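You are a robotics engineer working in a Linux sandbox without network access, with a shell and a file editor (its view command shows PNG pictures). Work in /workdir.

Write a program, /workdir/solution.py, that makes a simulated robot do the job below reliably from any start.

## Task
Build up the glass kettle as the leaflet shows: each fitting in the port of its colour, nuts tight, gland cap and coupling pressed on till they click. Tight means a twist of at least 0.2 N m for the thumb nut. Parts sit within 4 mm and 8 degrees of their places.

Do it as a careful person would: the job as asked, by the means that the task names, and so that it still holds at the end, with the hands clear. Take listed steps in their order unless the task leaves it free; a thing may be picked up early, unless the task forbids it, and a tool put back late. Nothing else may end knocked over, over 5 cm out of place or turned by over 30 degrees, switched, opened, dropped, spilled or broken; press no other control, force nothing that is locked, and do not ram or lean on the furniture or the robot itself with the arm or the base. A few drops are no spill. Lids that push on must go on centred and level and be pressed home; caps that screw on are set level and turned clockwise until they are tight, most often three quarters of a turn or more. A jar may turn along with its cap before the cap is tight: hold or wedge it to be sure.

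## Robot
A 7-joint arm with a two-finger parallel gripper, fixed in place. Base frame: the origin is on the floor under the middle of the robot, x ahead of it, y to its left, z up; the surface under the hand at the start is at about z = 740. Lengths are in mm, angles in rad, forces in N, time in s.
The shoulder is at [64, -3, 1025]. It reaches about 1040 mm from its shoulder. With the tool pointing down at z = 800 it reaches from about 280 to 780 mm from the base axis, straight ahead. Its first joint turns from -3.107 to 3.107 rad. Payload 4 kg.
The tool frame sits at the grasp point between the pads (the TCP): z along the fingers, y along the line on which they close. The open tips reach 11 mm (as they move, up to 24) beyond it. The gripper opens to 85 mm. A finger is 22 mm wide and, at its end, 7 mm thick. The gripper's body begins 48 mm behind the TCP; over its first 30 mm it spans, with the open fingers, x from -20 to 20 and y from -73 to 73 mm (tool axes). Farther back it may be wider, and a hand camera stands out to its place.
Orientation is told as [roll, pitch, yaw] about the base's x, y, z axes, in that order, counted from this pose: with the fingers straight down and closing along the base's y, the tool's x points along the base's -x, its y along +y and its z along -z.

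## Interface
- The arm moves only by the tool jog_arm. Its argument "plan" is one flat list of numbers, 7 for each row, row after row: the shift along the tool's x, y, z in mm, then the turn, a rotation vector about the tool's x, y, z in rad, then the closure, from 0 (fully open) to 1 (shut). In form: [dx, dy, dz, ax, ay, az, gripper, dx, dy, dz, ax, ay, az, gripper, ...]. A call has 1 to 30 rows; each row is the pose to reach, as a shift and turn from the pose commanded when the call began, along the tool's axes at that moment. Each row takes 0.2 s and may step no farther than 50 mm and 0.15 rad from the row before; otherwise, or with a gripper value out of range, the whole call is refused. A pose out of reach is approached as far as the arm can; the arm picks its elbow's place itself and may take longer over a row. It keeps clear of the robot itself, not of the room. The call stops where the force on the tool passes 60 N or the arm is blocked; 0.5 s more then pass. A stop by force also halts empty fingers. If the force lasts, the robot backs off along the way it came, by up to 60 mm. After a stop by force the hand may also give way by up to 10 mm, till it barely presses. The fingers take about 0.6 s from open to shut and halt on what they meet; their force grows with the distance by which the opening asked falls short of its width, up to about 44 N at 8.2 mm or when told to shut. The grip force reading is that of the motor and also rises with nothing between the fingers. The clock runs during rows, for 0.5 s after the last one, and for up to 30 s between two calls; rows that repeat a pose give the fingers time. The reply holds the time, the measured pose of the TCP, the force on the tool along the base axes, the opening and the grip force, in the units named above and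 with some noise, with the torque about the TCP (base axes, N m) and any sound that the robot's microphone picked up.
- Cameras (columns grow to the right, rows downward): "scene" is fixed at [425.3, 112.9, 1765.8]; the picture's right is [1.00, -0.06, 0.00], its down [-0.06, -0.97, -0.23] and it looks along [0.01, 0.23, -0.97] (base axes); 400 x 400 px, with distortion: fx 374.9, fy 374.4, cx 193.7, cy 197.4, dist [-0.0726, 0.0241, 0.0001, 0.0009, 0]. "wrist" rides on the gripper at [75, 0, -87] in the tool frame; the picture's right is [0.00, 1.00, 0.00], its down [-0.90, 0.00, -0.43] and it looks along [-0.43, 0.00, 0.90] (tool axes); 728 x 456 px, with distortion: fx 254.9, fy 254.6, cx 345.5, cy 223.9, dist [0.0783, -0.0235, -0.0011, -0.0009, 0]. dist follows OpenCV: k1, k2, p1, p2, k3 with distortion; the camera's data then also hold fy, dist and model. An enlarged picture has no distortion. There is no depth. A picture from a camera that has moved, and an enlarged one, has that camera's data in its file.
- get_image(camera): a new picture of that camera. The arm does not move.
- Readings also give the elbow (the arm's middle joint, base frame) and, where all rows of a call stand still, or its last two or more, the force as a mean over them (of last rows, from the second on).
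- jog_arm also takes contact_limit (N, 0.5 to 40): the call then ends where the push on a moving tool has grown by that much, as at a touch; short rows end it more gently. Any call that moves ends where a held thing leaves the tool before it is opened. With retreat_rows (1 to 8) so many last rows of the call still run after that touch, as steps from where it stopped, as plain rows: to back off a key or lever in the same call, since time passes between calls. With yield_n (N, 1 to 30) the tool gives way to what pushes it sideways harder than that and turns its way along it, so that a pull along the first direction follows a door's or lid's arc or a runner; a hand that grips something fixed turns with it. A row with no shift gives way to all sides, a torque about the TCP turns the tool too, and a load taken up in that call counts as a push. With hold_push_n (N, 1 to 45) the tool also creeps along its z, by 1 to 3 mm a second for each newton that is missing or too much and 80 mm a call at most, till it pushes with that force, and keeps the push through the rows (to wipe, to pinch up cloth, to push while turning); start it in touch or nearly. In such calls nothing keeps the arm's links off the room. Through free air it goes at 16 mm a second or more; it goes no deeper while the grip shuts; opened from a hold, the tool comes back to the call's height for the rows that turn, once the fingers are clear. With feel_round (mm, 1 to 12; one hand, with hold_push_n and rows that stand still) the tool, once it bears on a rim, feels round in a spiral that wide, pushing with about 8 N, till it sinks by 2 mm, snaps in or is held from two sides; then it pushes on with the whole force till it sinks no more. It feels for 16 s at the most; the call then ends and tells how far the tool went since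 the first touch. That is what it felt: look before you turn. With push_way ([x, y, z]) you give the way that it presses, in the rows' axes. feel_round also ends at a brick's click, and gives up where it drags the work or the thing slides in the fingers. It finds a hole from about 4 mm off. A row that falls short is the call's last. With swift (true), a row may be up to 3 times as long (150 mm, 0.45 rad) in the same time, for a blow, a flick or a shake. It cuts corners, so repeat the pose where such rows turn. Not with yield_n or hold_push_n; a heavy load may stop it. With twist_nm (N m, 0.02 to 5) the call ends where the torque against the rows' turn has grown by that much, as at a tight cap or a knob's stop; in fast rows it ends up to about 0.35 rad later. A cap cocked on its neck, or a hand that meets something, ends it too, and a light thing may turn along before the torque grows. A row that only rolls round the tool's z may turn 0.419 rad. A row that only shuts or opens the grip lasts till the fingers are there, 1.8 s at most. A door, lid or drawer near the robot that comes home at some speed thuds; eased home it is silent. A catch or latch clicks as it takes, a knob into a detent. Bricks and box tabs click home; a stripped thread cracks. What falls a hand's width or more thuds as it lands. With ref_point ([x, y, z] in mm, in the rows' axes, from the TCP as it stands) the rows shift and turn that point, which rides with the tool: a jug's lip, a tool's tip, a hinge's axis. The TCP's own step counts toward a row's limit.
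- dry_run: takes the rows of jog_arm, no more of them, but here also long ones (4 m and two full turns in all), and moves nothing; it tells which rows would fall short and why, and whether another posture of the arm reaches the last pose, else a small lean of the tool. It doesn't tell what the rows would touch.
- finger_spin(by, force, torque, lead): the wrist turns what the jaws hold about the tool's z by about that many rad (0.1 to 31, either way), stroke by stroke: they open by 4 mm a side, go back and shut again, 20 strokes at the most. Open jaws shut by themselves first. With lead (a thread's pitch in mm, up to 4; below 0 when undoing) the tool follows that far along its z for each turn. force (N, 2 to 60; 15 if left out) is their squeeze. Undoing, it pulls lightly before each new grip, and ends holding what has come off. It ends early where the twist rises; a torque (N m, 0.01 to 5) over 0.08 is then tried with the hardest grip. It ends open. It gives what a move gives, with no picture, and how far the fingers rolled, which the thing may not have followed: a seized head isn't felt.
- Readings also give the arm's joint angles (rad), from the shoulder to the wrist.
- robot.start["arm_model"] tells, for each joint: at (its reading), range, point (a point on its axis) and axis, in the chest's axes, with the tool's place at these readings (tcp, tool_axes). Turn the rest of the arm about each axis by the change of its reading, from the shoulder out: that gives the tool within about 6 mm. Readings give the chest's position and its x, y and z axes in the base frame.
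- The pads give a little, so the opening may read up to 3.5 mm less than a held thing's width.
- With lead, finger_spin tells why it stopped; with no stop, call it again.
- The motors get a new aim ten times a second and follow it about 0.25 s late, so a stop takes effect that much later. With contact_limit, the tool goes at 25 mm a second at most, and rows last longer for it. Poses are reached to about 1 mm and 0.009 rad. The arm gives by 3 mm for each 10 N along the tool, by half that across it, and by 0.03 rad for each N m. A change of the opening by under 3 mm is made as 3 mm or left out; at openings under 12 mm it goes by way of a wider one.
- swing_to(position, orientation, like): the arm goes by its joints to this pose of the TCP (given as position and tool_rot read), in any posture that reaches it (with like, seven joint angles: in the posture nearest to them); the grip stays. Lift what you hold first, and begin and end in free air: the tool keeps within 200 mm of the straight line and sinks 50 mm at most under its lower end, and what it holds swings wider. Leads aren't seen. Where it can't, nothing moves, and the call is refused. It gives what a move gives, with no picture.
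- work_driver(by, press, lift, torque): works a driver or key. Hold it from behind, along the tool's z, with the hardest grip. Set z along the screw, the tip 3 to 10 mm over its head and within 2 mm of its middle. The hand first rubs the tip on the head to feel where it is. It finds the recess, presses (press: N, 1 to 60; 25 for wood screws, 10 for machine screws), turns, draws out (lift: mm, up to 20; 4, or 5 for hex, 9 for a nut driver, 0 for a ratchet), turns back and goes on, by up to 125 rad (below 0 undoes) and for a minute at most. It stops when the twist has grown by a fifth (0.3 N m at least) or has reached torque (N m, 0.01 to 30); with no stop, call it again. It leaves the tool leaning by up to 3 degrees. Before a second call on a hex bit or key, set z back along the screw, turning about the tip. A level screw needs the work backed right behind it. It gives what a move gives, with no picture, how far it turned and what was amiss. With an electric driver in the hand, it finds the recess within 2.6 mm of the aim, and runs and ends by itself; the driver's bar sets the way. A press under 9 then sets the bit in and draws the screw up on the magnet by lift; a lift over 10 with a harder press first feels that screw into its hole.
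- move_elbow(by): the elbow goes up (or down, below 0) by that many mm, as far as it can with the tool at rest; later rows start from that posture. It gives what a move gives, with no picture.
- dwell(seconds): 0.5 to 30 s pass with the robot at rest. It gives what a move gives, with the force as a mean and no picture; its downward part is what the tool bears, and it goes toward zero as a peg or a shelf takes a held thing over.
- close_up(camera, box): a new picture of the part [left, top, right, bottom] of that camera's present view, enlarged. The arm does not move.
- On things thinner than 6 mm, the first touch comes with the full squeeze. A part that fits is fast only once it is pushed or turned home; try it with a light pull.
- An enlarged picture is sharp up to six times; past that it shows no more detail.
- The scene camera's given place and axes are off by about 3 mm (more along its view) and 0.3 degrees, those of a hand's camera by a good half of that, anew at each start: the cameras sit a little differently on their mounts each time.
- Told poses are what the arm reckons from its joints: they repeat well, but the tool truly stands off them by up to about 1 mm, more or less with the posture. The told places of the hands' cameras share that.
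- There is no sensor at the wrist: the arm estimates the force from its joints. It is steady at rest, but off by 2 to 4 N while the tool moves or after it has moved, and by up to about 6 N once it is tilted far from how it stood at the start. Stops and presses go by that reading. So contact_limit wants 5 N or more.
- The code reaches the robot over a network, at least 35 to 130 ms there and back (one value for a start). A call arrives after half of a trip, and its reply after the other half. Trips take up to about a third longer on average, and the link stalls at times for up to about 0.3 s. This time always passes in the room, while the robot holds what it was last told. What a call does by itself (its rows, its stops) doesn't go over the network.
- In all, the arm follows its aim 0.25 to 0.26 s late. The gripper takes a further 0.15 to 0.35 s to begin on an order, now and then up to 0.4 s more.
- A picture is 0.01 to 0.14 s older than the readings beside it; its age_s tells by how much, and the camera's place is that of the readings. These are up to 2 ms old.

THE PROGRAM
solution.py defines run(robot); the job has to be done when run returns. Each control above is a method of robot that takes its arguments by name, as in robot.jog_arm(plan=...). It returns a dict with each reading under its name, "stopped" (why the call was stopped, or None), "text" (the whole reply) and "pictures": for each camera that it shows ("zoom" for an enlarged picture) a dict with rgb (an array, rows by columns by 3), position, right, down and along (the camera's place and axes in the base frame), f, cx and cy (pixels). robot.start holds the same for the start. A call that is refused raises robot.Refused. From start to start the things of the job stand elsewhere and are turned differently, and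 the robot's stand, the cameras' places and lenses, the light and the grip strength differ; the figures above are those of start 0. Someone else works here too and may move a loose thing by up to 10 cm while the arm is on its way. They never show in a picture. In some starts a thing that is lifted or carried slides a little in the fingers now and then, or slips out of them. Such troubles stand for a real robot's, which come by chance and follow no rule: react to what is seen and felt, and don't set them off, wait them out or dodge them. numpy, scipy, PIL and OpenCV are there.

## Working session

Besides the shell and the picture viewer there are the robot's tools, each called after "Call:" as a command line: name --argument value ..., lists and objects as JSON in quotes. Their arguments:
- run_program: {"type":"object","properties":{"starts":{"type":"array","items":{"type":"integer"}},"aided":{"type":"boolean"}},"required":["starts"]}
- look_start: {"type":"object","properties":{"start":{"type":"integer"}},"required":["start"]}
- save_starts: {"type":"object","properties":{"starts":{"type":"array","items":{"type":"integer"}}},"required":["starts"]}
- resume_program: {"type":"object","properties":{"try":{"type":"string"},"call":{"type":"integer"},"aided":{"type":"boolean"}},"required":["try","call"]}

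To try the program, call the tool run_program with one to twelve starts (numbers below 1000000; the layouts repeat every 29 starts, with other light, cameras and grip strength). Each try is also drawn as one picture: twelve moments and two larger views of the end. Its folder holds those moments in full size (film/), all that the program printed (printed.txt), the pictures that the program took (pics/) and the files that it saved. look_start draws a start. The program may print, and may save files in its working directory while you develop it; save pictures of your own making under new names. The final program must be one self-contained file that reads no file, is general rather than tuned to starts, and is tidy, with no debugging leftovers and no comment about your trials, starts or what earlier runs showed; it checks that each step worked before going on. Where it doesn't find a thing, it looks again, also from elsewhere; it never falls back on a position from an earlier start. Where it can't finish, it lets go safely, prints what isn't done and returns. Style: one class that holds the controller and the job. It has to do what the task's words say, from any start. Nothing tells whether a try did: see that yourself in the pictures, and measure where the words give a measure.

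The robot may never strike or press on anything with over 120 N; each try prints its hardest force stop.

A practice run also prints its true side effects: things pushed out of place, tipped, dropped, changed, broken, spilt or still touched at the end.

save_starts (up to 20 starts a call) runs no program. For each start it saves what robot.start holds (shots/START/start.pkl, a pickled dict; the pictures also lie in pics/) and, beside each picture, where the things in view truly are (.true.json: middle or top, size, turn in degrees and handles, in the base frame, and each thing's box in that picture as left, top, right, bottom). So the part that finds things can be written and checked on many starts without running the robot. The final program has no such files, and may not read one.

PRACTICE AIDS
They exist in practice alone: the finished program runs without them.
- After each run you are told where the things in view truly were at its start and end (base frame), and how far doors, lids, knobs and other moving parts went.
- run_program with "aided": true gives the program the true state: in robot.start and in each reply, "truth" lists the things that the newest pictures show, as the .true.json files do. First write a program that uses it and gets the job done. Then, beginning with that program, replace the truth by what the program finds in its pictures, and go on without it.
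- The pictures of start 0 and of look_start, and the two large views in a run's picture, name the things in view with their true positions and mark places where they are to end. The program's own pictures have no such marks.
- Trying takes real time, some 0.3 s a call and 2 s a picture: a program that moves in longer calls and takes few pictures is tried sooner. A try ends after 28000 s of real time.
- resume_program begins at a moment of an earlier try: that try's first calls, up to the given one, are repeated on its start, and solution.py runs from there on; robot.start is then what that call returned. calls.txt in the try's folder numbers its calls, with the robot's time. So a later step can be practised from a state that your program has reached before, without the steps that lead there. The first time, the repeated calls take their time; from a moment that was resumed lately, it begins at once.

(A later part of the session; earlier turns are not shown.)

```bash
cd /workdir && cat dev/c_vision.py
```

```text
# ---------------------------------------------------------------- pictures

#                     red  yellow  blue  green  black  hole  white
TYPICAL = np.array([(200, 62, 60), (235, 190, 60), (55, 90, 175), (55, 135, 75), (55, 55, 56), (15, 15, 15),
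                    (200, 200, 198)] + 6 * [(100, 120, 108)], float)
OPPONENT = np.array([(1 / 3, 1 / 3, 1 / 3), (1.5, -1.5, 0), (0, -1.5, 1.5)])
MAT_TINT = np.array([-0.19, 0.0, -0.11])
RED_MAP, YELLOW_MAP, BLUE_MAP, GREEN_MAP, DARK_MAP, LIGHT_MAP, MAT_MAP, BLUE_MAT_MAP = range(8)


def balance_of(pictures):
    """Gains that bring the green mat in these pictures to a standard colour and brightness."""
    logs = np.vstack([np.log(cv2.blur(p["rgb"].astype(np.float32), (5, 5))[::3, ::3] + 1).reshape(-1, 3)
                      for p in pictures])
    tint = logs[:, [0, 2]] - logs[:, [1]]
    greenish = (tint[:, 0] < -0.06) & (tint[:, 1] < 0.03) & (tint.sum(1) < -0.14) & (tint.sum(1) > -0.55)
    if greenish.sum() < 100:
        return np.ones(3)
    centre = np.median(tint[greenish], 0)
    for _ in range(3):
        mat = np.linalg.norm(tint - centre, axis=1) < 0.07
        centre = np.median(tint[mat], 0)
    return np.exp(MAT_TINT - [centre[0], 0, centre[1]]) * 120 / np.exp(np.median(logs[mat, 1]))


def make_view(picture, gains, mount=None, width=None):
    """A picture with its camera's pose; for the hand camera, corrected by how it sits on its mount."""
    rgb = picture["rgb"]
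    if "dist" in picture:
        lens = np.array([(picture["f"], 0, picture["cx"]), (0, picture["fy"], picture["cy"]), (0, 0, 1)])
        plain = np.array([(picture["f"], 0, picture["cx"]), (0, picture["f"], picture["cy"]), (0, 0, 1)])
        rgb = cv2.undistort(rgb, lens, np.array(picture["dist"], float), None, plain)
    axes = frame(picture["along"], picture["right"])
    view = {"rgb": rgb, "gains": np.float32(gains), "f": picture["f"], "width": width,
            "centre": np.array([picture["cx"], picture["cy"]]),
            "eye": np.array(picture["position"], float), "axes": axes}
    if mount is not None:
        tool_axes = axes @ camera_axes().T
        view["tool"] = (view["eye"] - tool_axes @ CAMERA_AT, tool_axes)
        remount(view, mount)
    return view


def joined(pictures):
    """One picture out of several enlarged ones that were taken from the same place."""
    scales = pictures[0]["f"] / np.array([[p["f"]] for p in pictures])
    corners = -scales * [(p["cx"], p["cy"]) for p in pictures]
    low, high = corners.min(0), (corners + scales * [p["rgb"].shape[1::-1] for p in pictures]).max(0)
    width, height = np.round(high - low).astype(int)
    rgb = np.zeros((height, width, 3), np.uint8)
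    for picture, scale, corner in zip(pictures, scales, corners):
        cv2.warpAffine(picture["rgb"], np.c_[scale * np.eye(2), corner - low], (width, height), rgb,
                       cv2.INTER_LINEAR, cv2.BORDER_TRANSPARENT)
    return {**pictures[0], "rgb": rgb, "cx": -low[0], "cy": -low[1]}


def reframed(view, rgb, corner=0, scale=1.0):
    """The view with a cut or scaled picture."""
    kept = {key: view[key] for key in view if key not in ("open", "maps", "opponent")}
    return {**kept, "rgb": rgb, "f": scale * view["f"], "centre": scale * (view["centre"] - corner + 0.5) - 0.5}


def halved(view):
    return reframed(view, cv2.resize(view["rgb"], None, fx=0.5, fy=0.5, interpolation=cv2.INTER_AREA), scale=0.5)


def cut_out(view, points, border):
    """The part of a view that shows these points and so many mm round them."""
    pixels, depth = project(view, points)
    pad, size = border * view["f"] / depth.min(), np.array(view["rgb"].shape[1::-1])
    low = np.clip(pixels.min(0) - pad, 0, size - 16).astype(int)
    high = np.clip(pixels.max(0) + pad, low + 16, size).astype(int)
    return reframed(view, view["rgb"][low[1]:high[1], low[0]:high[0]], low)


def camera_axes():
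    return frame([-np.sin(CAMERA_LEAN), 0, np.cos(CAMERA_LEAN)], [0, 1, 0])


def remount(view, mount):
    view["eye"], view["axes"] = compose(view["tool"], (CAMERA_AT + mount[:3], turn(mount[3:]) @ camera_axes()))


def project(view, points):
    """Pixels and depths of points."""
    local = (points - view["eye"]) @ view["axes"]
    depth = np.maximum(local[..., 2], 1.0)
    return view["f"] * local[..., :2] / depth[..., None] + view["centre"], depth


def rays_of(view, pixels):
    slopes = (np.asarray(pixels, float) - view["centre"]) / view["f"]
    return unit(np.concatenate([slopes, np.ones(slopes.shape[:-1] + (1,))], -1) @ view["axes"].T)


def in_picture(view, pixels, margin=0):
    height, width = view["rgb"].shape[:2]
    return ((pixels >= margin) & (pixels <= np.array([width, height]) - 1 - margin)).all(-1)


def rectify(view, image, grid, height):
    """The image as it falls on a level plane, on a grid (pose of its corner, cell, columns and rows)."""
    (corner, axes), cell, size = grid
    lens = np.array([(view["f"], 0, view["centre"][0]), (0, view["f"], view["centre"][1]), (0, 0, 1)])
    to_camera = view["axes"].T @ np.stack([cell * axes[:, 0], cell * axes[:, 1], corner + height * UP - view["eye"]], 1)
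    plane = cv2.warpPerspective(image, lens @ to_camera, size, flags=cv2.INTER_LINEAR | cv2.WARP_INVERSE_MAP)
    plane[to_camera[2, 0] * np.arange(size[0]) + to_camera[2, 1] * np.arange(size[1])[:, None] < -to_camera[2, 2]] = 0
    return plane


def grid_round(centre, axes, half_x, half_y, cell):
    corner = np.r_[centre[:2], TABLE_Z] - axes @ [half_x, half_y, 0]
    return (corner, axes), cell, (int(2 * half_x / cell) + 1, int(2 * half_y / cell) + 1)


def grid_points(grid, rows, columns, heights):
    return placed(grid[0], np.stack([columns * grid[1], rows * grid[1], heights], -1))


def ring_mean(image, inner, outer, cell):
    """The mean of a grid over a ring round each cell."""
    offsets = np.arange(-int(outer / cell) - 1, int(outer / cell) + 2) * cell
    radius = np.hypot(offsets, offsets[:, None])
    mask = np.clip((outer - radius) / cell + 0.5, 0, 1) * (np.clip((radius - inner) / cell + 0.5, 0, 1) if inner else 1)
    return cv2.filter2D(image, -1, np.float32(mask / mask.sum()), borderType=cv2.BORDER_CONSTANT)


def behind_hand(view, points):
    """Which points the hand hides from its own camera."""
    if "tool" not in view:
        return np.zeros(len(points), bool)
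    to_tool = inverse(view["tool"])
    eye = placed(to_tool, view["eye"])
    ways = placed(to_tool, points) - eye + 1e-9
    spans = (hand_boxes(view["width"] + 2)[None, FINGERS_AND_PALM] - eye) / ways[:, None, None]
    enter, leave = spans.min(2).max(-1), spans.max(2).min(-1)
    return ((enter < leave) & (enter < 1) & (leave > 0)).any(1)


def open_part(view):
    """Mask of the pixels that show the room and not the hand."""
    if "open" not in view:
        mask = (view["rgb"].max(-1) > 0).astype(np.uint8)
        if "tool" in view:
            for box in hand_boxes(view["width"])[FINGERS_AND_PALM]:
                corners = np.array(list(itertools.product(*(box + [[-2], [2]]).T)))
                pixels = project(view, placed(view["tool"], corners))[0]
                cv2.fillConvexPoly(mask, cv2.convexHull(np.clip(pixels, -2e4, 2e4).astype(np.int32)), 0)
        view["open"] = mask
    return view["open"]


def colour_maps(view):
    """How far (0 to 255) each pixel is red, yellow, blue, green, dark, light, green mat or blue mat."""
    if "maps" not in view:
        def above(value, level, softness):
            return np.clip(0.5 + (value - level) / softness, 0, 1)

        logs = np.log(cv2.GaussianBlur(view["rgb"] * view["gains"], (0, 0), 0.8) + 3)
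        u, v = logs[..., 0] - logs[..., 1], logs[..., 2] - logs[..., 1]
        light = logs.max(-1) - np.log(123, dtype=np.float32)
        red = above(u, 0.42, 0.2) * above(v, -0.5, 0.2)
        yellow = above(-v, 0.4, 0.2) * above(u, -0.1, 0.1) * (1 - red)
        blue = above(v, 0.33, 0.14)
        green = above(-u, 0.43, 0.15) * above(-v, 0.2, 0.1)
        rest = np.clip(1 - red - yellow - blue - green, 0, 1)
        lit = above(light, -0.95, 0.3)
        mat = rest * lit * above(-u - 0.6 * v, 0.14, 0.08) * above(-u, 0.08, 0.05) * above(-v, 0.0, 0.06)
        blue_mat = (rest - mat) * lit * above(v - u, 0.2, 0.1)
        grey = rest - mat - blue_mat
        pale = above(light, -0.1, 0.3)
        maps = np.stack([red, yellow, blue, green, grey * (1 - pale), grey * pale, mat, blue_mat], -1)
        view["maps"] = (255 * maps * open_part(view)[..., None]).astype(np.uint8)
    return view["maps"]


def cast(faces, eye, rays):
    """Distance to and material of what rays from an eye meet first, all in a shape's own frame."""
    x, y, r0, h0, r1, h1, material = faces.T
    slope = (r1 - r0) / (h1 - h0)
    ex, ey, radius = eye[0] - x, eye[1] - y, r0 + slope * (eye[2] - h0)
    dx, dy, dz = rays.T[:, :, None]
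    a = dx * dx + dy * dy - (slope * dz) ** 2 + 1e-12
    b = ex * dx + ey * dy - radius * slope * dz
    square = b * b - a * (ex * ex + ey * ey - radius * radius)
    root = np.sqrt(np.maximum(square, 0))
    nearest = np.full(square.shape, np.inf)
    for t in ((-b - root) / a, (-b + root) / a):
        share = (eye[2] + t * dz - h0) / (h1 - h0)
        nearest = np.where((square > 0) & (t > 0) & (share >= 0) & (share <= 1), np.minimum(nearest, t), nearest)
    distance = nearest.min(1)
    return distance, np.where(np.isfinite(distance), material[nearest.argmin(1)], AIR).astype(int)


def outline_of(faces, eye, spacing):
    """Points and directions along all rims and flanks of a shape, and which of them are flanks."""
    points, ways, flank = [], [], []
    rims = np.unique(np.vstack([faces[:, :4], faces[:, [0, 1, 4, 5]]]).round(1), axis=0)
    for x, y, r, h in rims[rims[:, 2] > 1]:
        count = int(np.clip(2 * np.pi * r / spacing, 12, 140))
        out = heading(np.arange(count) * 2 * np.pi / count)
        points.append([x, y, h] + r * out)
        ways.append(np.cross(UP, out))
        flank += [False] * count
    for x, y, r0, h0, r1, h1, _ in faces[np.abs(faces[:, 5] - faces[:, 3]) > 2.5]:
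        count = int(np.clip(abs(h1 - h0) / spacing, 1, 40))
        slope = (r1 - r0) / (h1 - h0)
        h = h0 + (h1 - h0) * (np.arange(count) + 0.5) / count
        r = r0 + slope * (h - h0)
        cosine = (r[0] + slope * (eye[2] - h[0])) / max(np.hypot(eye[0] - x, eye[1] - y), 1e-6)
        for side in (-1, 1) if abs(cosine) < 1 else ():
            out = heading(azimuth(eye[:2] - [x, y]) + side * np.arccos(cosine))
            points.append([x, y, 0] + r[:, None] * out + h[:, None] * UP)
            ways.append(np.tile(unit(slope * out + UP), (count, 1)))
            flank += [True] * count
    return np.vstack(points), np.vstack(ways), np.array(flank)


def opponent_of(view):
    """The picture as brightness, two colour differences and greyness, which highlights and shade leave alone."""
    if "opponent" not in view:
        rgb = cv2.GaussianBlur(view["rgb"] * view["gains"], (0, 0), 0.8)
        logs = np.log(rgb + 6)
        grey = -120 * np.hypot(logs[..., 0] - logs[..., 1] - 0.04, logs[..., 2] - logs[..., 1])
        view["opponent"] = np.dstack([rgb @ np.float32(OPPONENT.T), np.maximum(grey, -40)])
    return view["opponent"]


def sample(image, pixels):
    return cv2.remap(image, np.float32(pixels), None, cv2.INTER_LINEAR, borderMode=cv2.BORDER_REPLICATE)


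def edges_of(shape, pose, view, others=()):
    """The edges of a shape that a view should show, each with the change of colour across it."""
    faces = SHAPES[shape]
    eye = placed(inverse(pose), view["eye"])
    points, ways, flank = outline_of(faces, eye, max(1.5, 4 * np.linalg.norm(eye) / view["f"]))
    keep = in_picture(view, project(view, placed(pose, points))[0], 3) & ~behind_hand(view, placed(pose, points))
    points, ways, flank = points[keep], ways[keep], flank[keep]
    across = unit(np.cross(ways, points - eye))
    (near_a, a), (near_b, b) = (cast(faces, eye, unit(points + side * across - eye)) for side in (0.3, -0.3))
    distance = np.linalg.norm(points - eye, axis=1)
    keep = (np.maximum(near_a, near_b) > distance - 1.0) & (np.minimum(near_a, near_b) < distance + 4.0)
    keep &= (a != BLADES) & (b != BLADES) & ~((a == b) & (flank | np.isin(a, (GLASS, COIL, HOLE, MIRROR, BLACK))))
    keep &= ~(np.isin(a, (GLASS, COIL)) & np.isin(b, (GLASS, COIL)))
    for other, other_pose in others:
        to_other = inverse(other_pose)
        origin = placed(to_other, view["eye"])
        keep &= cast(SHAPES[other], origin, unit(placed(to_other, placed(pose, points)) - origin))[0] > distance - 0.5
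    if keep.sum() <= 10:
        return None
    points, across, flank = points[keep], across[keep] * np.where(a > b, -1, 1)[keep, None], flank[keep]
    a, b = np.minimum(a, b)[keep], np.maximum(a, b)[keep]
    change = (TYPICAL[a] - TYPICAL[b]) @ OPPONENT.T
    change[(a <= GREEN) & (b != HOLE), 0] = 0
    change = np.c_[unit(change), np.zeros(len(a))]
    unsigned = (a == b) | (a > WHITE)
    shiny = np.isin(a, (STEEL, MIRROR)) & (b == AIR)
    weight = np.where(shiny & flank, 0.15, np.where(unsigned, 0.4, 1.0))
    beyond = sample(opponent_of(view), project(view, placed(pose, points - 3.5 * across))[0][None])[0]
    sight = unit(eye)
    mirrors_ceiling = (sight * [1, 1, -1]) @ pose[1][2] > 0.3
    grey = (b == AIR) & (beyond[:, 3] < -15) & (np.isin(a, (GLASS, COIL)) | ((a == STEEL) & mirrors_ceiling))
    change[grey], unsigned[grey], weight[grey] = (0, 0, 0, 1), False, 1.0
    points = points + 0.4 * across * (grey & shiny & flank)[:, None]
    return {"points": points, "across": across, "change": change, "unsigned": unsigned, "weight": weight}


def edge_pixels(edges, pose, view):
    """Where the edges lie in the picture, the directions across them, and their size of a pixel."""
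    pixels, depth = project(view, placed(pose, edges["points"]))
    normals = unit(project(view, placed(pose, edges["points"] + edges["across"]))[0] - pixels)
    return pixels, normals, depth / view["f"]


def edge_strength(edges, view, pixels, normals, blur=0.8):
    """Contrast of the expected kind, and the brightness, at a row of pixels for each edge."""
    image = cv2.GaussianBlur(opponent_of(view), (0, 0), blur) if blur > 0.8 else opponent_of(view)
    across, along = 1.5 * blur * normals[:, None], normals[:, None, ::-1] * [1, -1]
    a, b = (sum(sample(image, pixels + side * across + k * along) for k in (-1.5, 0, 1.5)) / 3 for side in (1, -1))
    signed = np.maximum(np.einsum("nkc,nc->nk", a - b, edges["change"]), 0)
    contrast = np.where(edges["unsigned"][:, None], np.linalg.norm((a - b)[..., :3], axis=-1), signed)
    return contrast, (a[..., 0] + b[..., 0]) / 2 + 25


def nearest_edges(edges, pose, view, reach):
    """For each edge: how far off (mm) the likeliest edge within reach lies, and how distinct it is."""
    pixels, normals, scale = edge_pixels(edges, pose, view)
    span = max(reach / np.median(scale), 2.0)
    stride = max(0.5, span / 30)
    steps = np.arange(-np.ceil(span / stride) - 1, np.ceil(span / stride) + 2) * stride
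    contrast, brightness = edge_strength(edges, view, pixels[:, None] + steps[:, None] * normals[:, None], normals)
    left, mid, right = contrast[:, :-2], contrast[:, 1:-1], contrast[:, 2:]
    relative = mid / brightness[:, 1:-1]
    merit = ((mid >= left) & (mid > right)) * relative ** 2 / (relative ** 2 + 0.09 ** 2)
    best = (merit * np.exp(-(steps[1:-1] / span) ** 2)).argmax(1)
    rows = np.arange(len(best))
    left, mid, right = left[rows, best], mid[rows, best], right[rows, best]
    offset = steps[1:-1][best] + stride * np.clip((right - left) / (2 * (2 * mid - left - right) + 1e-6), -0.5, 0.5)
    return offset * scale, merit[rows, best], scale


def best_shift(pairs, pose, shifts, step):
    """Of shifts that lie a step apart, the one that lays a pose's edges on the most contrast in their views."""
    total = 0
    for edges, view in pairs:
        pixels, normals, scale = edge_pixels(edges, pose, view)
        centre, stride = placed(pose, edges["points"].mean(0)), max(step / np.median(scale), 1.0)
        moves = np.round((project(view, centre + shifts)[0] - project(view, centre)[0]) / stride)
        moves, index = np.unique(moves, axis=0, return_inverse=True)
        contrast, brightness = edge_strength(edges, view, pixels[:, None] + stride * moves, normals, max(0.6 * stride, 0.8))
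        total = total + (edges["weight"] @ (contrast / (contrast + 0.15 * brightness)))[index.ravel()]
    return shifts[total.argmax()]


def fit(shape, pose, views, spread, search=0.0, reach=2.0, finest=0.7, others=(), mount=None, about=None,
        axes=np.eye(3)):
    """Fits a pose to the edges in some views.

    spread tells how far the pose may be off (three shifts, three turns, along axes and about a point).
    With mount, the hand camera's place on its mount is fitted too, in place.
    Returns the pose and the share of its edges that the views bear out.
    """
    middle = UP * length_of(shape) / 2 if about is None else about
    start = (placed(pose, middle), pose[1])
    basis = np.kron(np.eye(2), axes)
    count = 6 if mount is None else 12
    belief = np.diag(1 / np.array([1.0] * 6 + [2.0] * 3 + [0.004] * 3) ** 2)[:count, :count]
    belief[:6, :6] = basis @ np.diag(1 / np.array(spread, float) ** 2) @ basis.T

    def visible():
        pairs = [(edges_of(shape, pose, view, others), view) for view in views]
        return [pair for pair in pairs if pair[0]]

    pairs = visible()
    if pairs and search:
        step = max(0.6, search / (9 if min(spread[:3]) > 1 else 18))
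        counts = [int(min(search, 2 * s) / step) for s in spread[:3]]
        shifts = step * np.array(list(itertools.product(*(range(-n, n + 1) for n in counts)))) @ axes.T
        pose = (pose[0] + best_shift(pairs, pose, shifts, step), pose[1])
    support = 0.0
    for k, within in enumerate(np.geomspace(reach, finest, 9)):
        pairs = visible() if k % 3 == 0 else pairs
        if not pairs:
            return pose, 0.0
        centre = placed(pose, middle)
        state = np.r_[centre - start[0], turn_of(pose[1] @ start[1].T), () if mount is None else mount]
        normal, gradient, borne, due = belief.copy(), -belief @ state, 0.0, 0.0
        for edges, view in pairs:
            offset, merit, scale = nearest_edges(edges, pose, view, within)
            points, across = placed(pose, edges["points"]), edges["across"] @ pose[1].T
            rows = [across, np.cross(points - centre, across)]
            if mount is not None:
                rows += [-across @ view["tool"][1], -np.cross(points - view["eye"], across) @ view["tool"][1]]
            rows = np.hstack(rows)
            noise = 0.35 * within + 0.3 * scale
            weight = edges["weight"] * merit / (1 + (offset / noise) ** 2) / noise ** 2
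            normal += rows.T @ (rows * weight[:, None])
            gradient += rows.T @ (offset * weight)
            borne += edges["weight"] @ (merit * (np.abs(offset) < 0.65 * finest + 0.7 * scale))
            due += edges["weight"].sum()
        change = np.linalg.solve(normal, gradient)
        rotation = turn(change[3:6]) @ pose[1]
        pose, support = (centre + change[:3] - rotation @ middle, rotation), borne / due
        if mount is not None:
            mount += change[6:]
            for view in views:
                remount(view, mount)
    return pose, support
```

```bash
cd /workdir && cat dev/d_find.py dev/e_scenery.py
```

```text
# ---------------------------------------------------------------- finding things

# What marks a part in a picture: the mark's height on the part, and rings (map, inner, outer, weight).
MARKS = {
    "plate": (10, ((DARK_MAP, 50, 59, 1), (DARK_MAP, 66, 80, -0.7), (RED_MAP, 22, 52, 3), (YELLOW_MAP, 22, 52, 3),
                   (BLUE_MAP, 22, 52, 3))),
    "ring": (12, ((RED_MAP, 45, 59, 1), (RED_MAP, 30, 41, -0.5), (RED_MAP, 63, 72, -0.5))),
    "coupling": (13, ((GREEN_MAP, 0, 10, 1), (GREEN_MAP, 16, 22, -1))),
    "stopper": (23, ((YELLOW_MAP, 0, 10, 1), (YELLOW_MAP, 16, 22, -1))),
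    "nozzle": (24, ((BLUE_MAP, 0, 10, 1), (BLUE_MAP, 16, 22, -1))),
    "nut": (16, ((LIGHT_MAP, 5, 12, 1), (LIGHT_MAP, 15, 20, -1), (DARK_MAP, 0, 3.5, 0.3))),
    "funnel": (38.5, ((YELLOW_MAP, 0, 10, 1), (YELLOW_MAP, 16, 22, -1))),
    "pocket": (78, ((RED_MAP, 0, 10, 1), (RED_MAP, 16, 22, -1))),
    "condenser": (52, ((BLUE_MAP, 0, 11, 1), (BLUE_MAT_MAP, 0, 11, 1), (BLUE_MAP, 18, 26, -1),
                       (BLUE_MAT_MAP, 18, 26, -1))),
    "stirrer": (27, ((LIGHT_MAP, 0, 13, 1), (LIGHT_MAP, 26, 36, -1))),
    "thermometer": (84, ((LIGHT_MAP, 0, 13, 1), (DARK_MAP, 0, 13, 0.5), (LIGHT_MAP, 20, 27, -1),
                         (DARK_MAP, 20, 27, -0.5))),
    "cap": (10, ((DARK_MAP, 0, 12, 1), (DARK_MAP, 17, 23, -1))),
    "gland": (44, ((LIGHT_MAP, 6, 13, 1), (DARK_MAP, 0, 4.5, 1), (DARK_MAP, 6, 13, -1), (LIGHT_MAP, 22, 34, -0.5))),
}
LOOKS = np.zeros((AIR, 8))
LOOKS[[RED, YELLOW, BLUE, GREEN], [RED_MAP, YELLOW_MAP, BLUE_MAP, GREEN_MAP]] = 1
LOOKS[[BLACK, HOLE, WHITE, STEEL, GLASS, BLADES], DARK_MAP] = 1, 1, 0.3, 0.6, 0.5, 0.3
LOOKS[[WHITE, STEEL, GLASS, BLADES, COIL], LIGHT_MAP] = 1, 1, 1, 1, 0.7
LOOKS[COIL, [BLUE_MAP, BLUE_MAT_MAP]] = 1
TEMPLATE_ANGLES = np.linspace(0, np.pi, 19)


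def level_maps(view, grid, height):
    maps = colour_maps(view)
    return np.dstack([rectify(view, np.ascontiguousarray(maps[..., k:k + 4]), grid, height) for k in (0, 4)]) / np.float32(255)


def find_flange(views):
    """Likely places of the kettle's dark flange, the best first."""
    cell = 4.0
    grid = grid_round(np.array([400.0, 0.0]), np.eye(3), 700, 900, cell)
    total = 0
    for view in views:
        maps = level_maps(view, grid, 95)
        dark = maps[..., DARK_MAP]
        band = ring_mean(dark, 65, 79, cell) - (ring_mean(dark, 0, 55, cell) + ring_mean(dark, 88, 108, cell)) / 2
        total = total + (np.maximum(band, 0) * ring_mean(maps[..., MAT_MAP], 88, 108, cell)
                         * (0.3 + ring_mean(maps[..., LIGHT_MAP], 0, 55, cell)) * ring_mean(maps.sum(-1), 65, 79, cell))
    rows, columns = np.nonzero((total == ndimage.maximum_filter(total, 25)) & (total > 0.02))
    return list(grid_points(grid, rows, columns, 0 * rows)[np.argsort(-total[rows, columns])])


def find_marks(views, grid, shapes, heights):
    """For each shape, the points where the views agree on its mark, the likeliest first."""
    volumes = {shape: [] for shape in shapes}
    for height in heights:
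        maps = sum(level_maps(view, grid, height) for view in views)
        maps /= np.maximum(maps.sum(-1, keepdims=True), 1.5) + 0.3
        for shape in shapes:
            volumes[shape].append(np.int16(1000 * sum(weight * ring_mean(maps[..., k], inner, outer, grid[1])
                                                      for k, inner, outer, weight in MARKS[shape][1])))
    marks = {}
    for shape, volume in volumes.items():
        volume = np.array(volume) + np.linspace(0.9, 0, np.size(volume)).reshape(np.shape(volume))
        layers, rows, columns = np.nonzero((volume == ndimage.maximum_filter(volume, (7, 9, 9))) & (volume > 100))
        order = np.argsort(-volume[layers, rows, columns])
        marks[shape] = grid_points(grid, rows, columns, heights[layers])[order]
    return marks


@lru_cache(maxsize=None)
def templates_of(shape):
    """Sample points on and round a shape and their weights on the colour maps, for each angle of view."""
    faces, length = SHAPES[shape], length_of(shape)
    radius = faces[:, [2, 4]].max()
    cell = max(0.7, np.sqrt(length * radius) / 60)
    all_points, all_weights = np.zeros((len(TEMPLATE_ANGLES), 200, 3)), np.zeros((len(TEMPLATE_ANGLES), 200, 8))
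    for k, angle in enumerate(TEMPLATE_ANGLES):
        toward = np.array([np.sin(angle), 0, np.cos(angle)])
        half = length / 2 * abs(toward[0]) + radius * abs(toward[2]) + 8
        u, v = np.meshgrid(np.arange(-half, half, cell), np.arange(-radius - 8, radius + 8, cell))
        plane = (u[..., None] * np.cross(toward, [0, 1, 0]) + v[..., None] * [0, 1, 0]).reshape(-1, 3)
        rays = unit(plane - 420 * toward)
        eye = UP * length / 2 + 420 * toward
        distance, material = cast(faces, eye, rays)
        gap, nearest = ndimage.distance_transform_edt((material == AIR).reshape(u.shape), return_indices=True)
        nearest, gap = np.ravel_multi_index(tuple(nearest), u.shape).ravel(), gap.ravel() * cell
        points = eye + rays * distance[nearest, None]
        shares = np.sqrt(np.bincount(material, minlength=AIR + 1)[:AIR] * LOOKS.any(1))
        shares[[GLASS, BLADES, HOLE]] *= 0.6, 0.6, 2
        shares, used = shares / max(shares.sum(), 1), 0
        for kind in np.flatnonzero(shares > 0.04):
            for sign, among in ((1, gap == 0), (-1, (gap > 2.5) & (gap < 7))):
                among = np.flatnonzero(among & (material[nearest] == kind))
                among = among[np.linspace(0, len(among) - 1, min(len(among), int(100 * shares[kind]))).astype(int)]
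                all_points[k, used:used + len(among)] = points[among]
                all_weights[k, used:used + len(among)] = sign * shares[kind] * LOOKS[kind] / max(len(among), 1)
                used += len(among)
    return np.float32(all_points), np.float32(all_weights / 255)


def likeness(shape, feet, axes, views):
    """How much the views look like the shape standing on these feet along these axes."""
    points, weights = templates_of(shape)
    total = 0
    for view in views:
        toward = unit(view["eye"] - feet - axes * length_of(shape) / 2)
        nearest = np.round(np.arccos(np.clip((toward * axes).sum(1), -1, 1)) / TEMPLATE_ANGLES[1]).astype(int)
        samples = feet[:, None] + points[nearest] @ frame(axes, toward + 1e-6).transpose(0, 2, 1)
        maps = colour_maps(view)
        pixels = np.clip(project(view, samples)[0].round().astype(int), 0, np.array(maps.shape[1::-1]) - 1)
        total = total + np.einsum("nkc,nkc->n", maps[pixels[..., 1], pixels[..., 0]], weights[nearest])
    return total / len(views)


def resemblance(shape, pose, view):
    """How well one view bears out a shape's edges and colours, allowing for the error of the camera's place."""
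    pose, support = fit(shape, pose, [view], [1, 1, 1, 0.003, 0.003, 0.003], reach=1.5, finest=0.5)
    return support + likeness(shape, pose[0][None], pose[1][None, :, 2], [view])[0]


def lowest_point(shape, feet, axes):
    """Heights above the table of the lowest points of a shape."""
    radii, heights = SHAPES[shape][:, [2, 4]].ravel(), SHAPES[shape][:, [3, 5]].ravel()
    rise = axes[..., 2:]
    return feet[..., 2] - TABLE_Z + (heights * rise - radii * np.sqrt(np.maximum(1 - rise ** 2, 0))).min(-1)


def match_at(shape, mark, views, stance):
    """How much the views look like a shape with its mark near a point, at best, and at what pose.

    stance is 1 for upright, -1 for upside down and 0 for lying or leaning.
    """
    random = np.random.default_rng(0)
    height, length = MARKS[shape][0], length_of(shape)
    if stance:
        axes = np.tile(stance * UP, (40, 1))
        marks = mark + random.normal(0, 1, axes.shape) * [2, 2, 6]
    else:
        level = heading(np.linspace(0, 2 * np.pi, int(length), endpoint=False))
        axes = unit(np.vstack([level + rise * UP for rise in (-0.1, 0.0, 0.1)] + [sphere(int(3 * length))]))
        axes = axes[np.abs(axes[:, 2]) < (0.95 if length > 80 else 0.35)]
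        marks = mark + 0 * axes
        marks[:, 2] -= np.clip(lowest_point(shape, marks - axes * height, axes) - 3, -15, 15) * (np.abs(axes[:, 2]) < 0.3)
    shifts = {"condenser": (-26, -13, 0, 13, 26), "stirrer": (-14, 0, 14), "gland": (0, 18)}.get(shape, (0,))
    marks, axes = np.vstack([marks + shift * axes for shift in shifts]), np.tile(axes, (len(shifts), 1))
    for scatter in (3.5, 2.5, 1.5, 1.0, 0.0):
        feet = marks - axes * height
        lowest = lowest_point(shape, feet, axes)
        scores = (likeness(shape, feet, axes, views) + 0.02 * np.minimum(lowest + 2, 0)
                  - 0.003 * np.clip(lowest - 2, 0, 10 if stance > 0 else 40))
        best = np.argsort(-scores)[:8]
        if not scatter:
            return scores[best[0]], (feet[best[0]], frame(axes[best[0]]))
        parents = np.repeat(best, 12)
        tilt = random.normal(0, scatter / max(length / 2, 40), (len(parents), 3)) * (stance == 0)
        marks = np.vstack([marks[best], marks[parents] + random.normal(0, scatter, (len(parents), 3))])
        axes = np.vstack([axes[best], unit(axes[parents] + tilt)])


def plate_at(centre, views):
    """The pose of the head plate near a point, turned as its coloured ports tell."""
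    grid = grid_round(centre, np.eye(3), 52, 52, 2.0)
    maps = sum(level_maps(view, grid, centre[2] - TABLE_Z + 12) for view in views)
    rows, columns = np.indices(maps.shape[:2]) - 26
    places = (columns + 1j * rows) * (np.hypot(rows, columns) < 26)
    spin = sum((maps[..., colour] * places).sum() * (port[0] - 1j * port[1]) for colour, port in PORTS.items())
    return centre - 10 * UP, turn(UP * np.angle(spin))


def middle_of(shape, pose):
    return placed(pose, UP * length_of(shape) / 2)


def depth_in(shape, pose, points):
    """How deep points lie within a shape's outer surface; below zero outside of it."""
    local = placed(inverse(pose), points)[..., None, :]
    x, y, r0, h0, r1, h1, _ = SHAPES[shape].T
    height = np.clip(local[..., 2], np.minimum(h0, h1), np.maximum(h0, h1))
    share = (height - h0) / (h1 - h0)
    radius = np.where(np.abs(h1 - h0) < 0.1, np.maximum(r0, r1), r0 + share * (r1 - r0))
    across = np.hypot(local[..., 0] - x, local[..., 1] - y)
    depth = np.where(shape == "ring", 8 - np.abs(across - 52), radius - across)
    outside = np.hypot(np.minimum(depth, 0), local[..., 2] - height)
    return np.where(outside > 0, -outside, depth).max(-1)


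def views_of(point, views, kettle, count):
    """The views that show a point best."""
    def shows(view):
        way = point + np.linspace(0.02, 0.4, 12)[:, None] * (view["eye"] - point)
        hidden = (np.hypot(*(way - kettle[0])[:, :2].T) < 83) & (np.abs(way[:, 2] - kettle[0][2] - 60) < 45)
        return (in_picture(view, project(view, point)[0], 12) and not behind_hand(view, point[None])[0]
                and (not hidden.any() or np.hypot(*(point - kettle[0])[:2]) < 60))

    return sorted(filter(shows, views), key=lambda view: np.linalg.norm(view["eye"] - point) / view["f"]
                  / unit(view["eye"] - point)[2])[:count]


def sightings(shape, marks, views, kettle, known):
    """Poses near the marks that the views bear out as this shape, each with its merit, the best first."""
    for other, pose in known:
        marks = marks[depth_in(other, pose, marks) < -3]
    matches = []
    for mark in marks[:{"plate": 2, "ring": 2, "stirrer": 40, "thermometer": 30}.get(shape, 12)]:
        chosen = views_of(mark, views, kettle, 4)
        if len(chosen) < 2:
            continue
        if shape in ("plate", "ring"):
            pose = plate_at(mark, chosen) if shape == "plate" else (mark, np.eye(3))
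            matches.append((0.5, (pose[0] * [1, 1, 0] + TABLE_Z * UP, pose[1]), chosen, 1))
        else:
            matches += [(*match_at(shape, mark, chosen, stance), chosen, stance) for stance in (1, 0, -1)]
    found = []
    for stance, count in ((1, 7), (0, 10 if shape in ("stirrer", "thermometer") else 4), (-1, 2)):
        for score, pose, chosen, _ in sorted((m for m in matches if m[3] == stance), key=lambda m: -m[0])[:count]:
            tilt = 0.01 if stance and shape != "ring" else 0.04
            pose, support = fit(shape, pose, chosen, [3, 3, 3, tilt, tilt, 0.06], search=4, reach=3, finest=1.3,
                                others=known)
            found.append((score + support + 0.12 * (stance > 0), pose))
    found.sort(key=lambda entry: -entry[0])
    return [(merit, pose) for k, (merit, pose) in enumerate(found)
            if not any(np.linalg.norm(middle_of(shape, pose) - middle_of(shape, better)) < 10
                       and angle_between(pose[1][:, 2], better[1][:, 2]) < 0.3 for _, better in found[:k])]


# ---------------------------------------------------------------- the other things on the bench

LEVELS = np.arange(0.0, 290.0, 6.0)
UNSEEN_HEIGHT = 280.0


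def silhouettes(view, parts, margin=3.0):
    """Mask of the pixels that these parts cover."""
    mask = np.zeros(view["rgb"].shape[:2], np.uint8)
    circle = heading(np.arange(24) * np.pi / 12)
    for shape, pose in parts:
        faces = body_of(shape)
        faces[:, [2, 4]] += margin + 5 * (shape in ("funnel", "condenser"))
        for x, y, r0, h0, r1, h1, _ in faces:
            rims = np.vstack([[x, y, h0 - margin] + r0 * circle, [x, y, h1 + margin] + r1 * circle])
            pixels = np.clip(project(view, placed(pose, rims))[0], -2e4, 2e4)
            cv2.fillConvexPoly(mask, cv2.convexHull(pixels.astype(np.int32)), 1)
    return mask


def height_map(views, grid, parts):
    """How high things other than the known parts stand.

    Nothing stands where a view sees past onto the mat; below that, a thing's top is where the views agree best.
    Returns the heights and where the mat lies bare.
    """
    evidence = []
    for view in views:
        maps = colour_maps(dict(view))
        mat = (maps[..., MAT_MAP].astype(int) + maps[..., BLUE_MAT_MAP] > 150).astype(np.uint8)
        mat = cv2.erode(cv2.morphologyEx(mat, cv2.MORPH_CLOSE, np.ones((3, 3))), np.ones((3, 3)))
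        telling = open_part(view) * (1 - silhouettes(view, parts))
        grey = cv2.GaussianBlur(np.log(view["rgb"] @ view["gains"] / 60 + 1), (0, 0), view["f"] / 220)
        evidence.append(np.uint8(70 * np.dstack([open_part(view), telling, mat * telling, grey * telling]) + 0.5))
    heights = np.zeros(grid[2][::-1], np.float32)
    covered, least = np.ones(heights.shape, bool), np.full(heights.shape, np.inf)
    for level in LEVELS:
        layers = np.stack([rectify(view, image, grid, level) for view, image in zip(views, evidence)])
        seen, telling, mat, grey = layers.transpose(3, 0, 1, 2) / np.float32(70)
        count = telling.sum(0)
        covered &= mat.sum(0) < 0.6 + 0.1 * count
        if level == 0:
            front = ndimage.median_filter(ndimage.binary_opening(~covered, np.ones((5, 5))).argmax(0), 61)
            bench = np.arange(len(heights))[:, None] >= front
            bare = ~covered & bench
            covered &= count > 0.25 * seen.sum(0)
            heights[seen.sum(0) < 1.5] = UNSEEN_HEIGHT
        spread = np.abs(grey - telling * grey.sum(0) / (count + 1e-3)).sum(0)
        discord = ((cv2.GaussianBlur(spread, (0, 0), 4) + 0.03)
                   / (cv2.GaussianBlur(np.maximum(count - 1, 0), (0, 0), 4) + 0.1) - level / 1e4)
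        better = covered & (discord < least) & (count > 1.5)
        heights[better], least[better] = level, discord[better]
    return ndimage.grey_opening(ndimage.median_filter(heights, 3) * bench, (2, 2)), bare


def points_of(heights, grid):
    """Points on the tops and the walls of a height map."""
    rows, columns = np.indices(heights.shape)
    lowest = ndimage.minimum_filter(heights, 3)
    points = []
    for drop in np.arange(0, LEVELS[-1], 18):
        wall = (heights - drop > lowest) & ((drop == 0) | ((rows + columns) % 3 == 0))
        taken = wall | ((heights > 0) & (drop == 0) & (rows % 5 == 0) & (columns % 5 == 0))
        points.append(grid_points(grid, rows[taken], columns[taken], heights[taken] - drop - 3))
    return np.vstack(points)


# ---------------------------------------------------------------- the job and its grips

# In the leaflet's order: what takes the part, its foot's place there, how far above that its way in begins,
# and how far above that it comes to rest until it is screwed or pressed home.
JOB = {
    "ring": ("kettle", (0, 0, 100), 24, 0),
    "stirrer": ("kettle", (0, 0, 26), 90, 0),
    "plate": ("kettle", (0, 0, 112), 94, 0),
    "nut 1": ("kettle", STUDS[0] + 122 * UP, 18, 7.5),
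    "nut 2": ("kettle", STUDS[1] + 122 * UP, 18, 7.5),
    "nut 3": ("kettle", STUDS[2] + 122 * UP, 18, 7.5),
    "gland": ("plate", (0, 0, 22.5), 71.5, 0),
    "cap": ("gland", (0, 0, 37), 34.5, 7),
    "coupling": ("stirrer", (0, 0, 165), 15, 7.5),
    "pocket": ("plate", PORTS[RED] - 42 * UP, 68, 0),
    "thermometer": ("pocket", (0, 0, 12), 72, 0),
    "funnel": ("plate", PORTS[YELLOW] - 8 * UP, 34, 0),
    "stopper": ("funnel", (0, 0, 115), 14, 0),
    "condenser": ("plate", PORTS[BLUE] + 4 * UP, 22, 0),
    "nozzle": ("condenser", (0, 0, 112), 14, 0),
}
NUTS = ("nut 1", "nut 2", "nut 3")
SNAPPING = ("cap", "coupling")
SLIM = ("stirrer", "pocket", "thermometer", "funnel", "condenser")
SHAFT_FOOT = 165.0
THREAD_PITCH = 1.25

# Sections that the pads may take: lowest and highest point, radius, and the drawback of holding there.
SECTIONS = {
    "ring": ((2, 12, 8, 0),), "stirrer": ((140, 178, 5, 0), (110, 150, 5, 0), (80, 120, 5, 0), (50, 90, 5, 0.2)),
    "plate": ((26, 44, 13.4, 0),), "nut": ((2, 17, 12.7, 0),), "gland": ((21, 37, 13, 0),), "cap": ((0, 13, 13, 0),),
    "coupling": ((3, 22, 11, 0),), "pocket": ((68, 84, 12, 0), (49, 65, 9, 0.6)),
    "thermometer": ((78, 90, 17, 0), (25, 60, 2.5, 0.6)), "funnel": ((72, 103, 17, 0.1), (111, 129, 12, 0)),
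    "stopper": ((14, 28, 11, 0),), "condenser": ((107, 126, 12, 0), (52, 78, 16, 0.6)), "nozzle": ((14, 27, 11, 0),),
}


def on_pads(points, width):
    """Which points in the tool frame lie safely between the pads."""
    behind_tip = finger_reach(width) - points[:, 2]
    return (np.abs(points[:, 0]) <= 11) & (behind_tip >= 2.5) & (behind_tip <= 38)


@lru_cache(maxsize=None)
def grips_of(shape):
    """Ways to hold a shape, each with its drawback, the tool's pose on it, the width and the tool's lean to it."""
    grips = []
    leans = np.radians((0, 15, 30, 45, 60, 75, 90, 135) if shape in SLIM else (0, 15, 30, 45, 135))
    for (low, high, radius, flaw), lean, side in itertools.product(SECTIONS[shape], leans, (1, -1)):
        width, tip = 2 * radius, finger_reach(2 * radius) * UP
        axis = np.array([-side * np.sin(lean), 0, -np.cos(lean)])
        outward = np.array([side * np.cos(lean), 0, -np.sin(lean)])
        feet = [(tip + np.sin(lean) * (10 * outward - 11 * axis) - (low + rise) * axis, 0.0)
                for rise in (0, 2.5, 5) if lean < 0.8 and (lean or side > 0)]
        for bite in (6, 8, 10, 14, 20) if lean > (0.3 if shape in SLIM else 0.6) else ():
            line = tip - [11 * np.sign(outward[0]), 0, 0] + bite * outward + np.arange(-40, 40)[:, None] * axis
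            middle = line[on_pads(line, width)].mean(0)
            feet += [(middle - ((low + high) / 2 + rise) * axis, 3 / bite - 0.15) for rise in (0, 3.5)]
        for foot, shallow in feet:
            touch = on_pads(foot + np.arange(low, high)[:, None] * axis, width).sum()
            part = (foot + [0, 52 * (shape == "ring"), 0], frame(axis, outward))
            if touch >= 5 and (shape == "ring" or gap_between(hand_boxes(width + 1), placed(part, surface_of(shape))) > 0):
                drawback = flaw + shallow + 5 / min(touch, 18) + (0.4 if shape in SLIM else 1.0) * lean + 0.3 * (side < 0)
                grips.append({"drawback": drawback, "tool": inverse(part), "width": width, "lean": lean})
    return grips


def resting_pose(shape, middle, direction, lying):
    """How a part rests on the bench, either standing or lying with its top towards a direction."""
    axes = unit(heading(direction) + np.linspace(-0.3, 0.3, 61)[:, None] * UP) if lying else UP[None]
    feet = np.r_[middle[:2], TABLE_Z] - axes * length_of(shape) / 2
    lowest = lowest_point(shape, feet, axes)
    return feet[lowest.argmax()] - lowest.max() * UP, frame(axes[lowest.argmax()], UP + heading(direction) / 9)


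def standing(pose):
    """The pose set exactly upright."""
    return pose[0], frame(UP, pose[1][:, 0])


def tilt_of(pose):
    return angle_between(pose[1][:, 2], UP)


def above(pose, height):
    return pose[0] + height * UP, pose[1]


def rolled(pose, angle):
    return pose[0], pose[1] @ turn(UP * angle)
```

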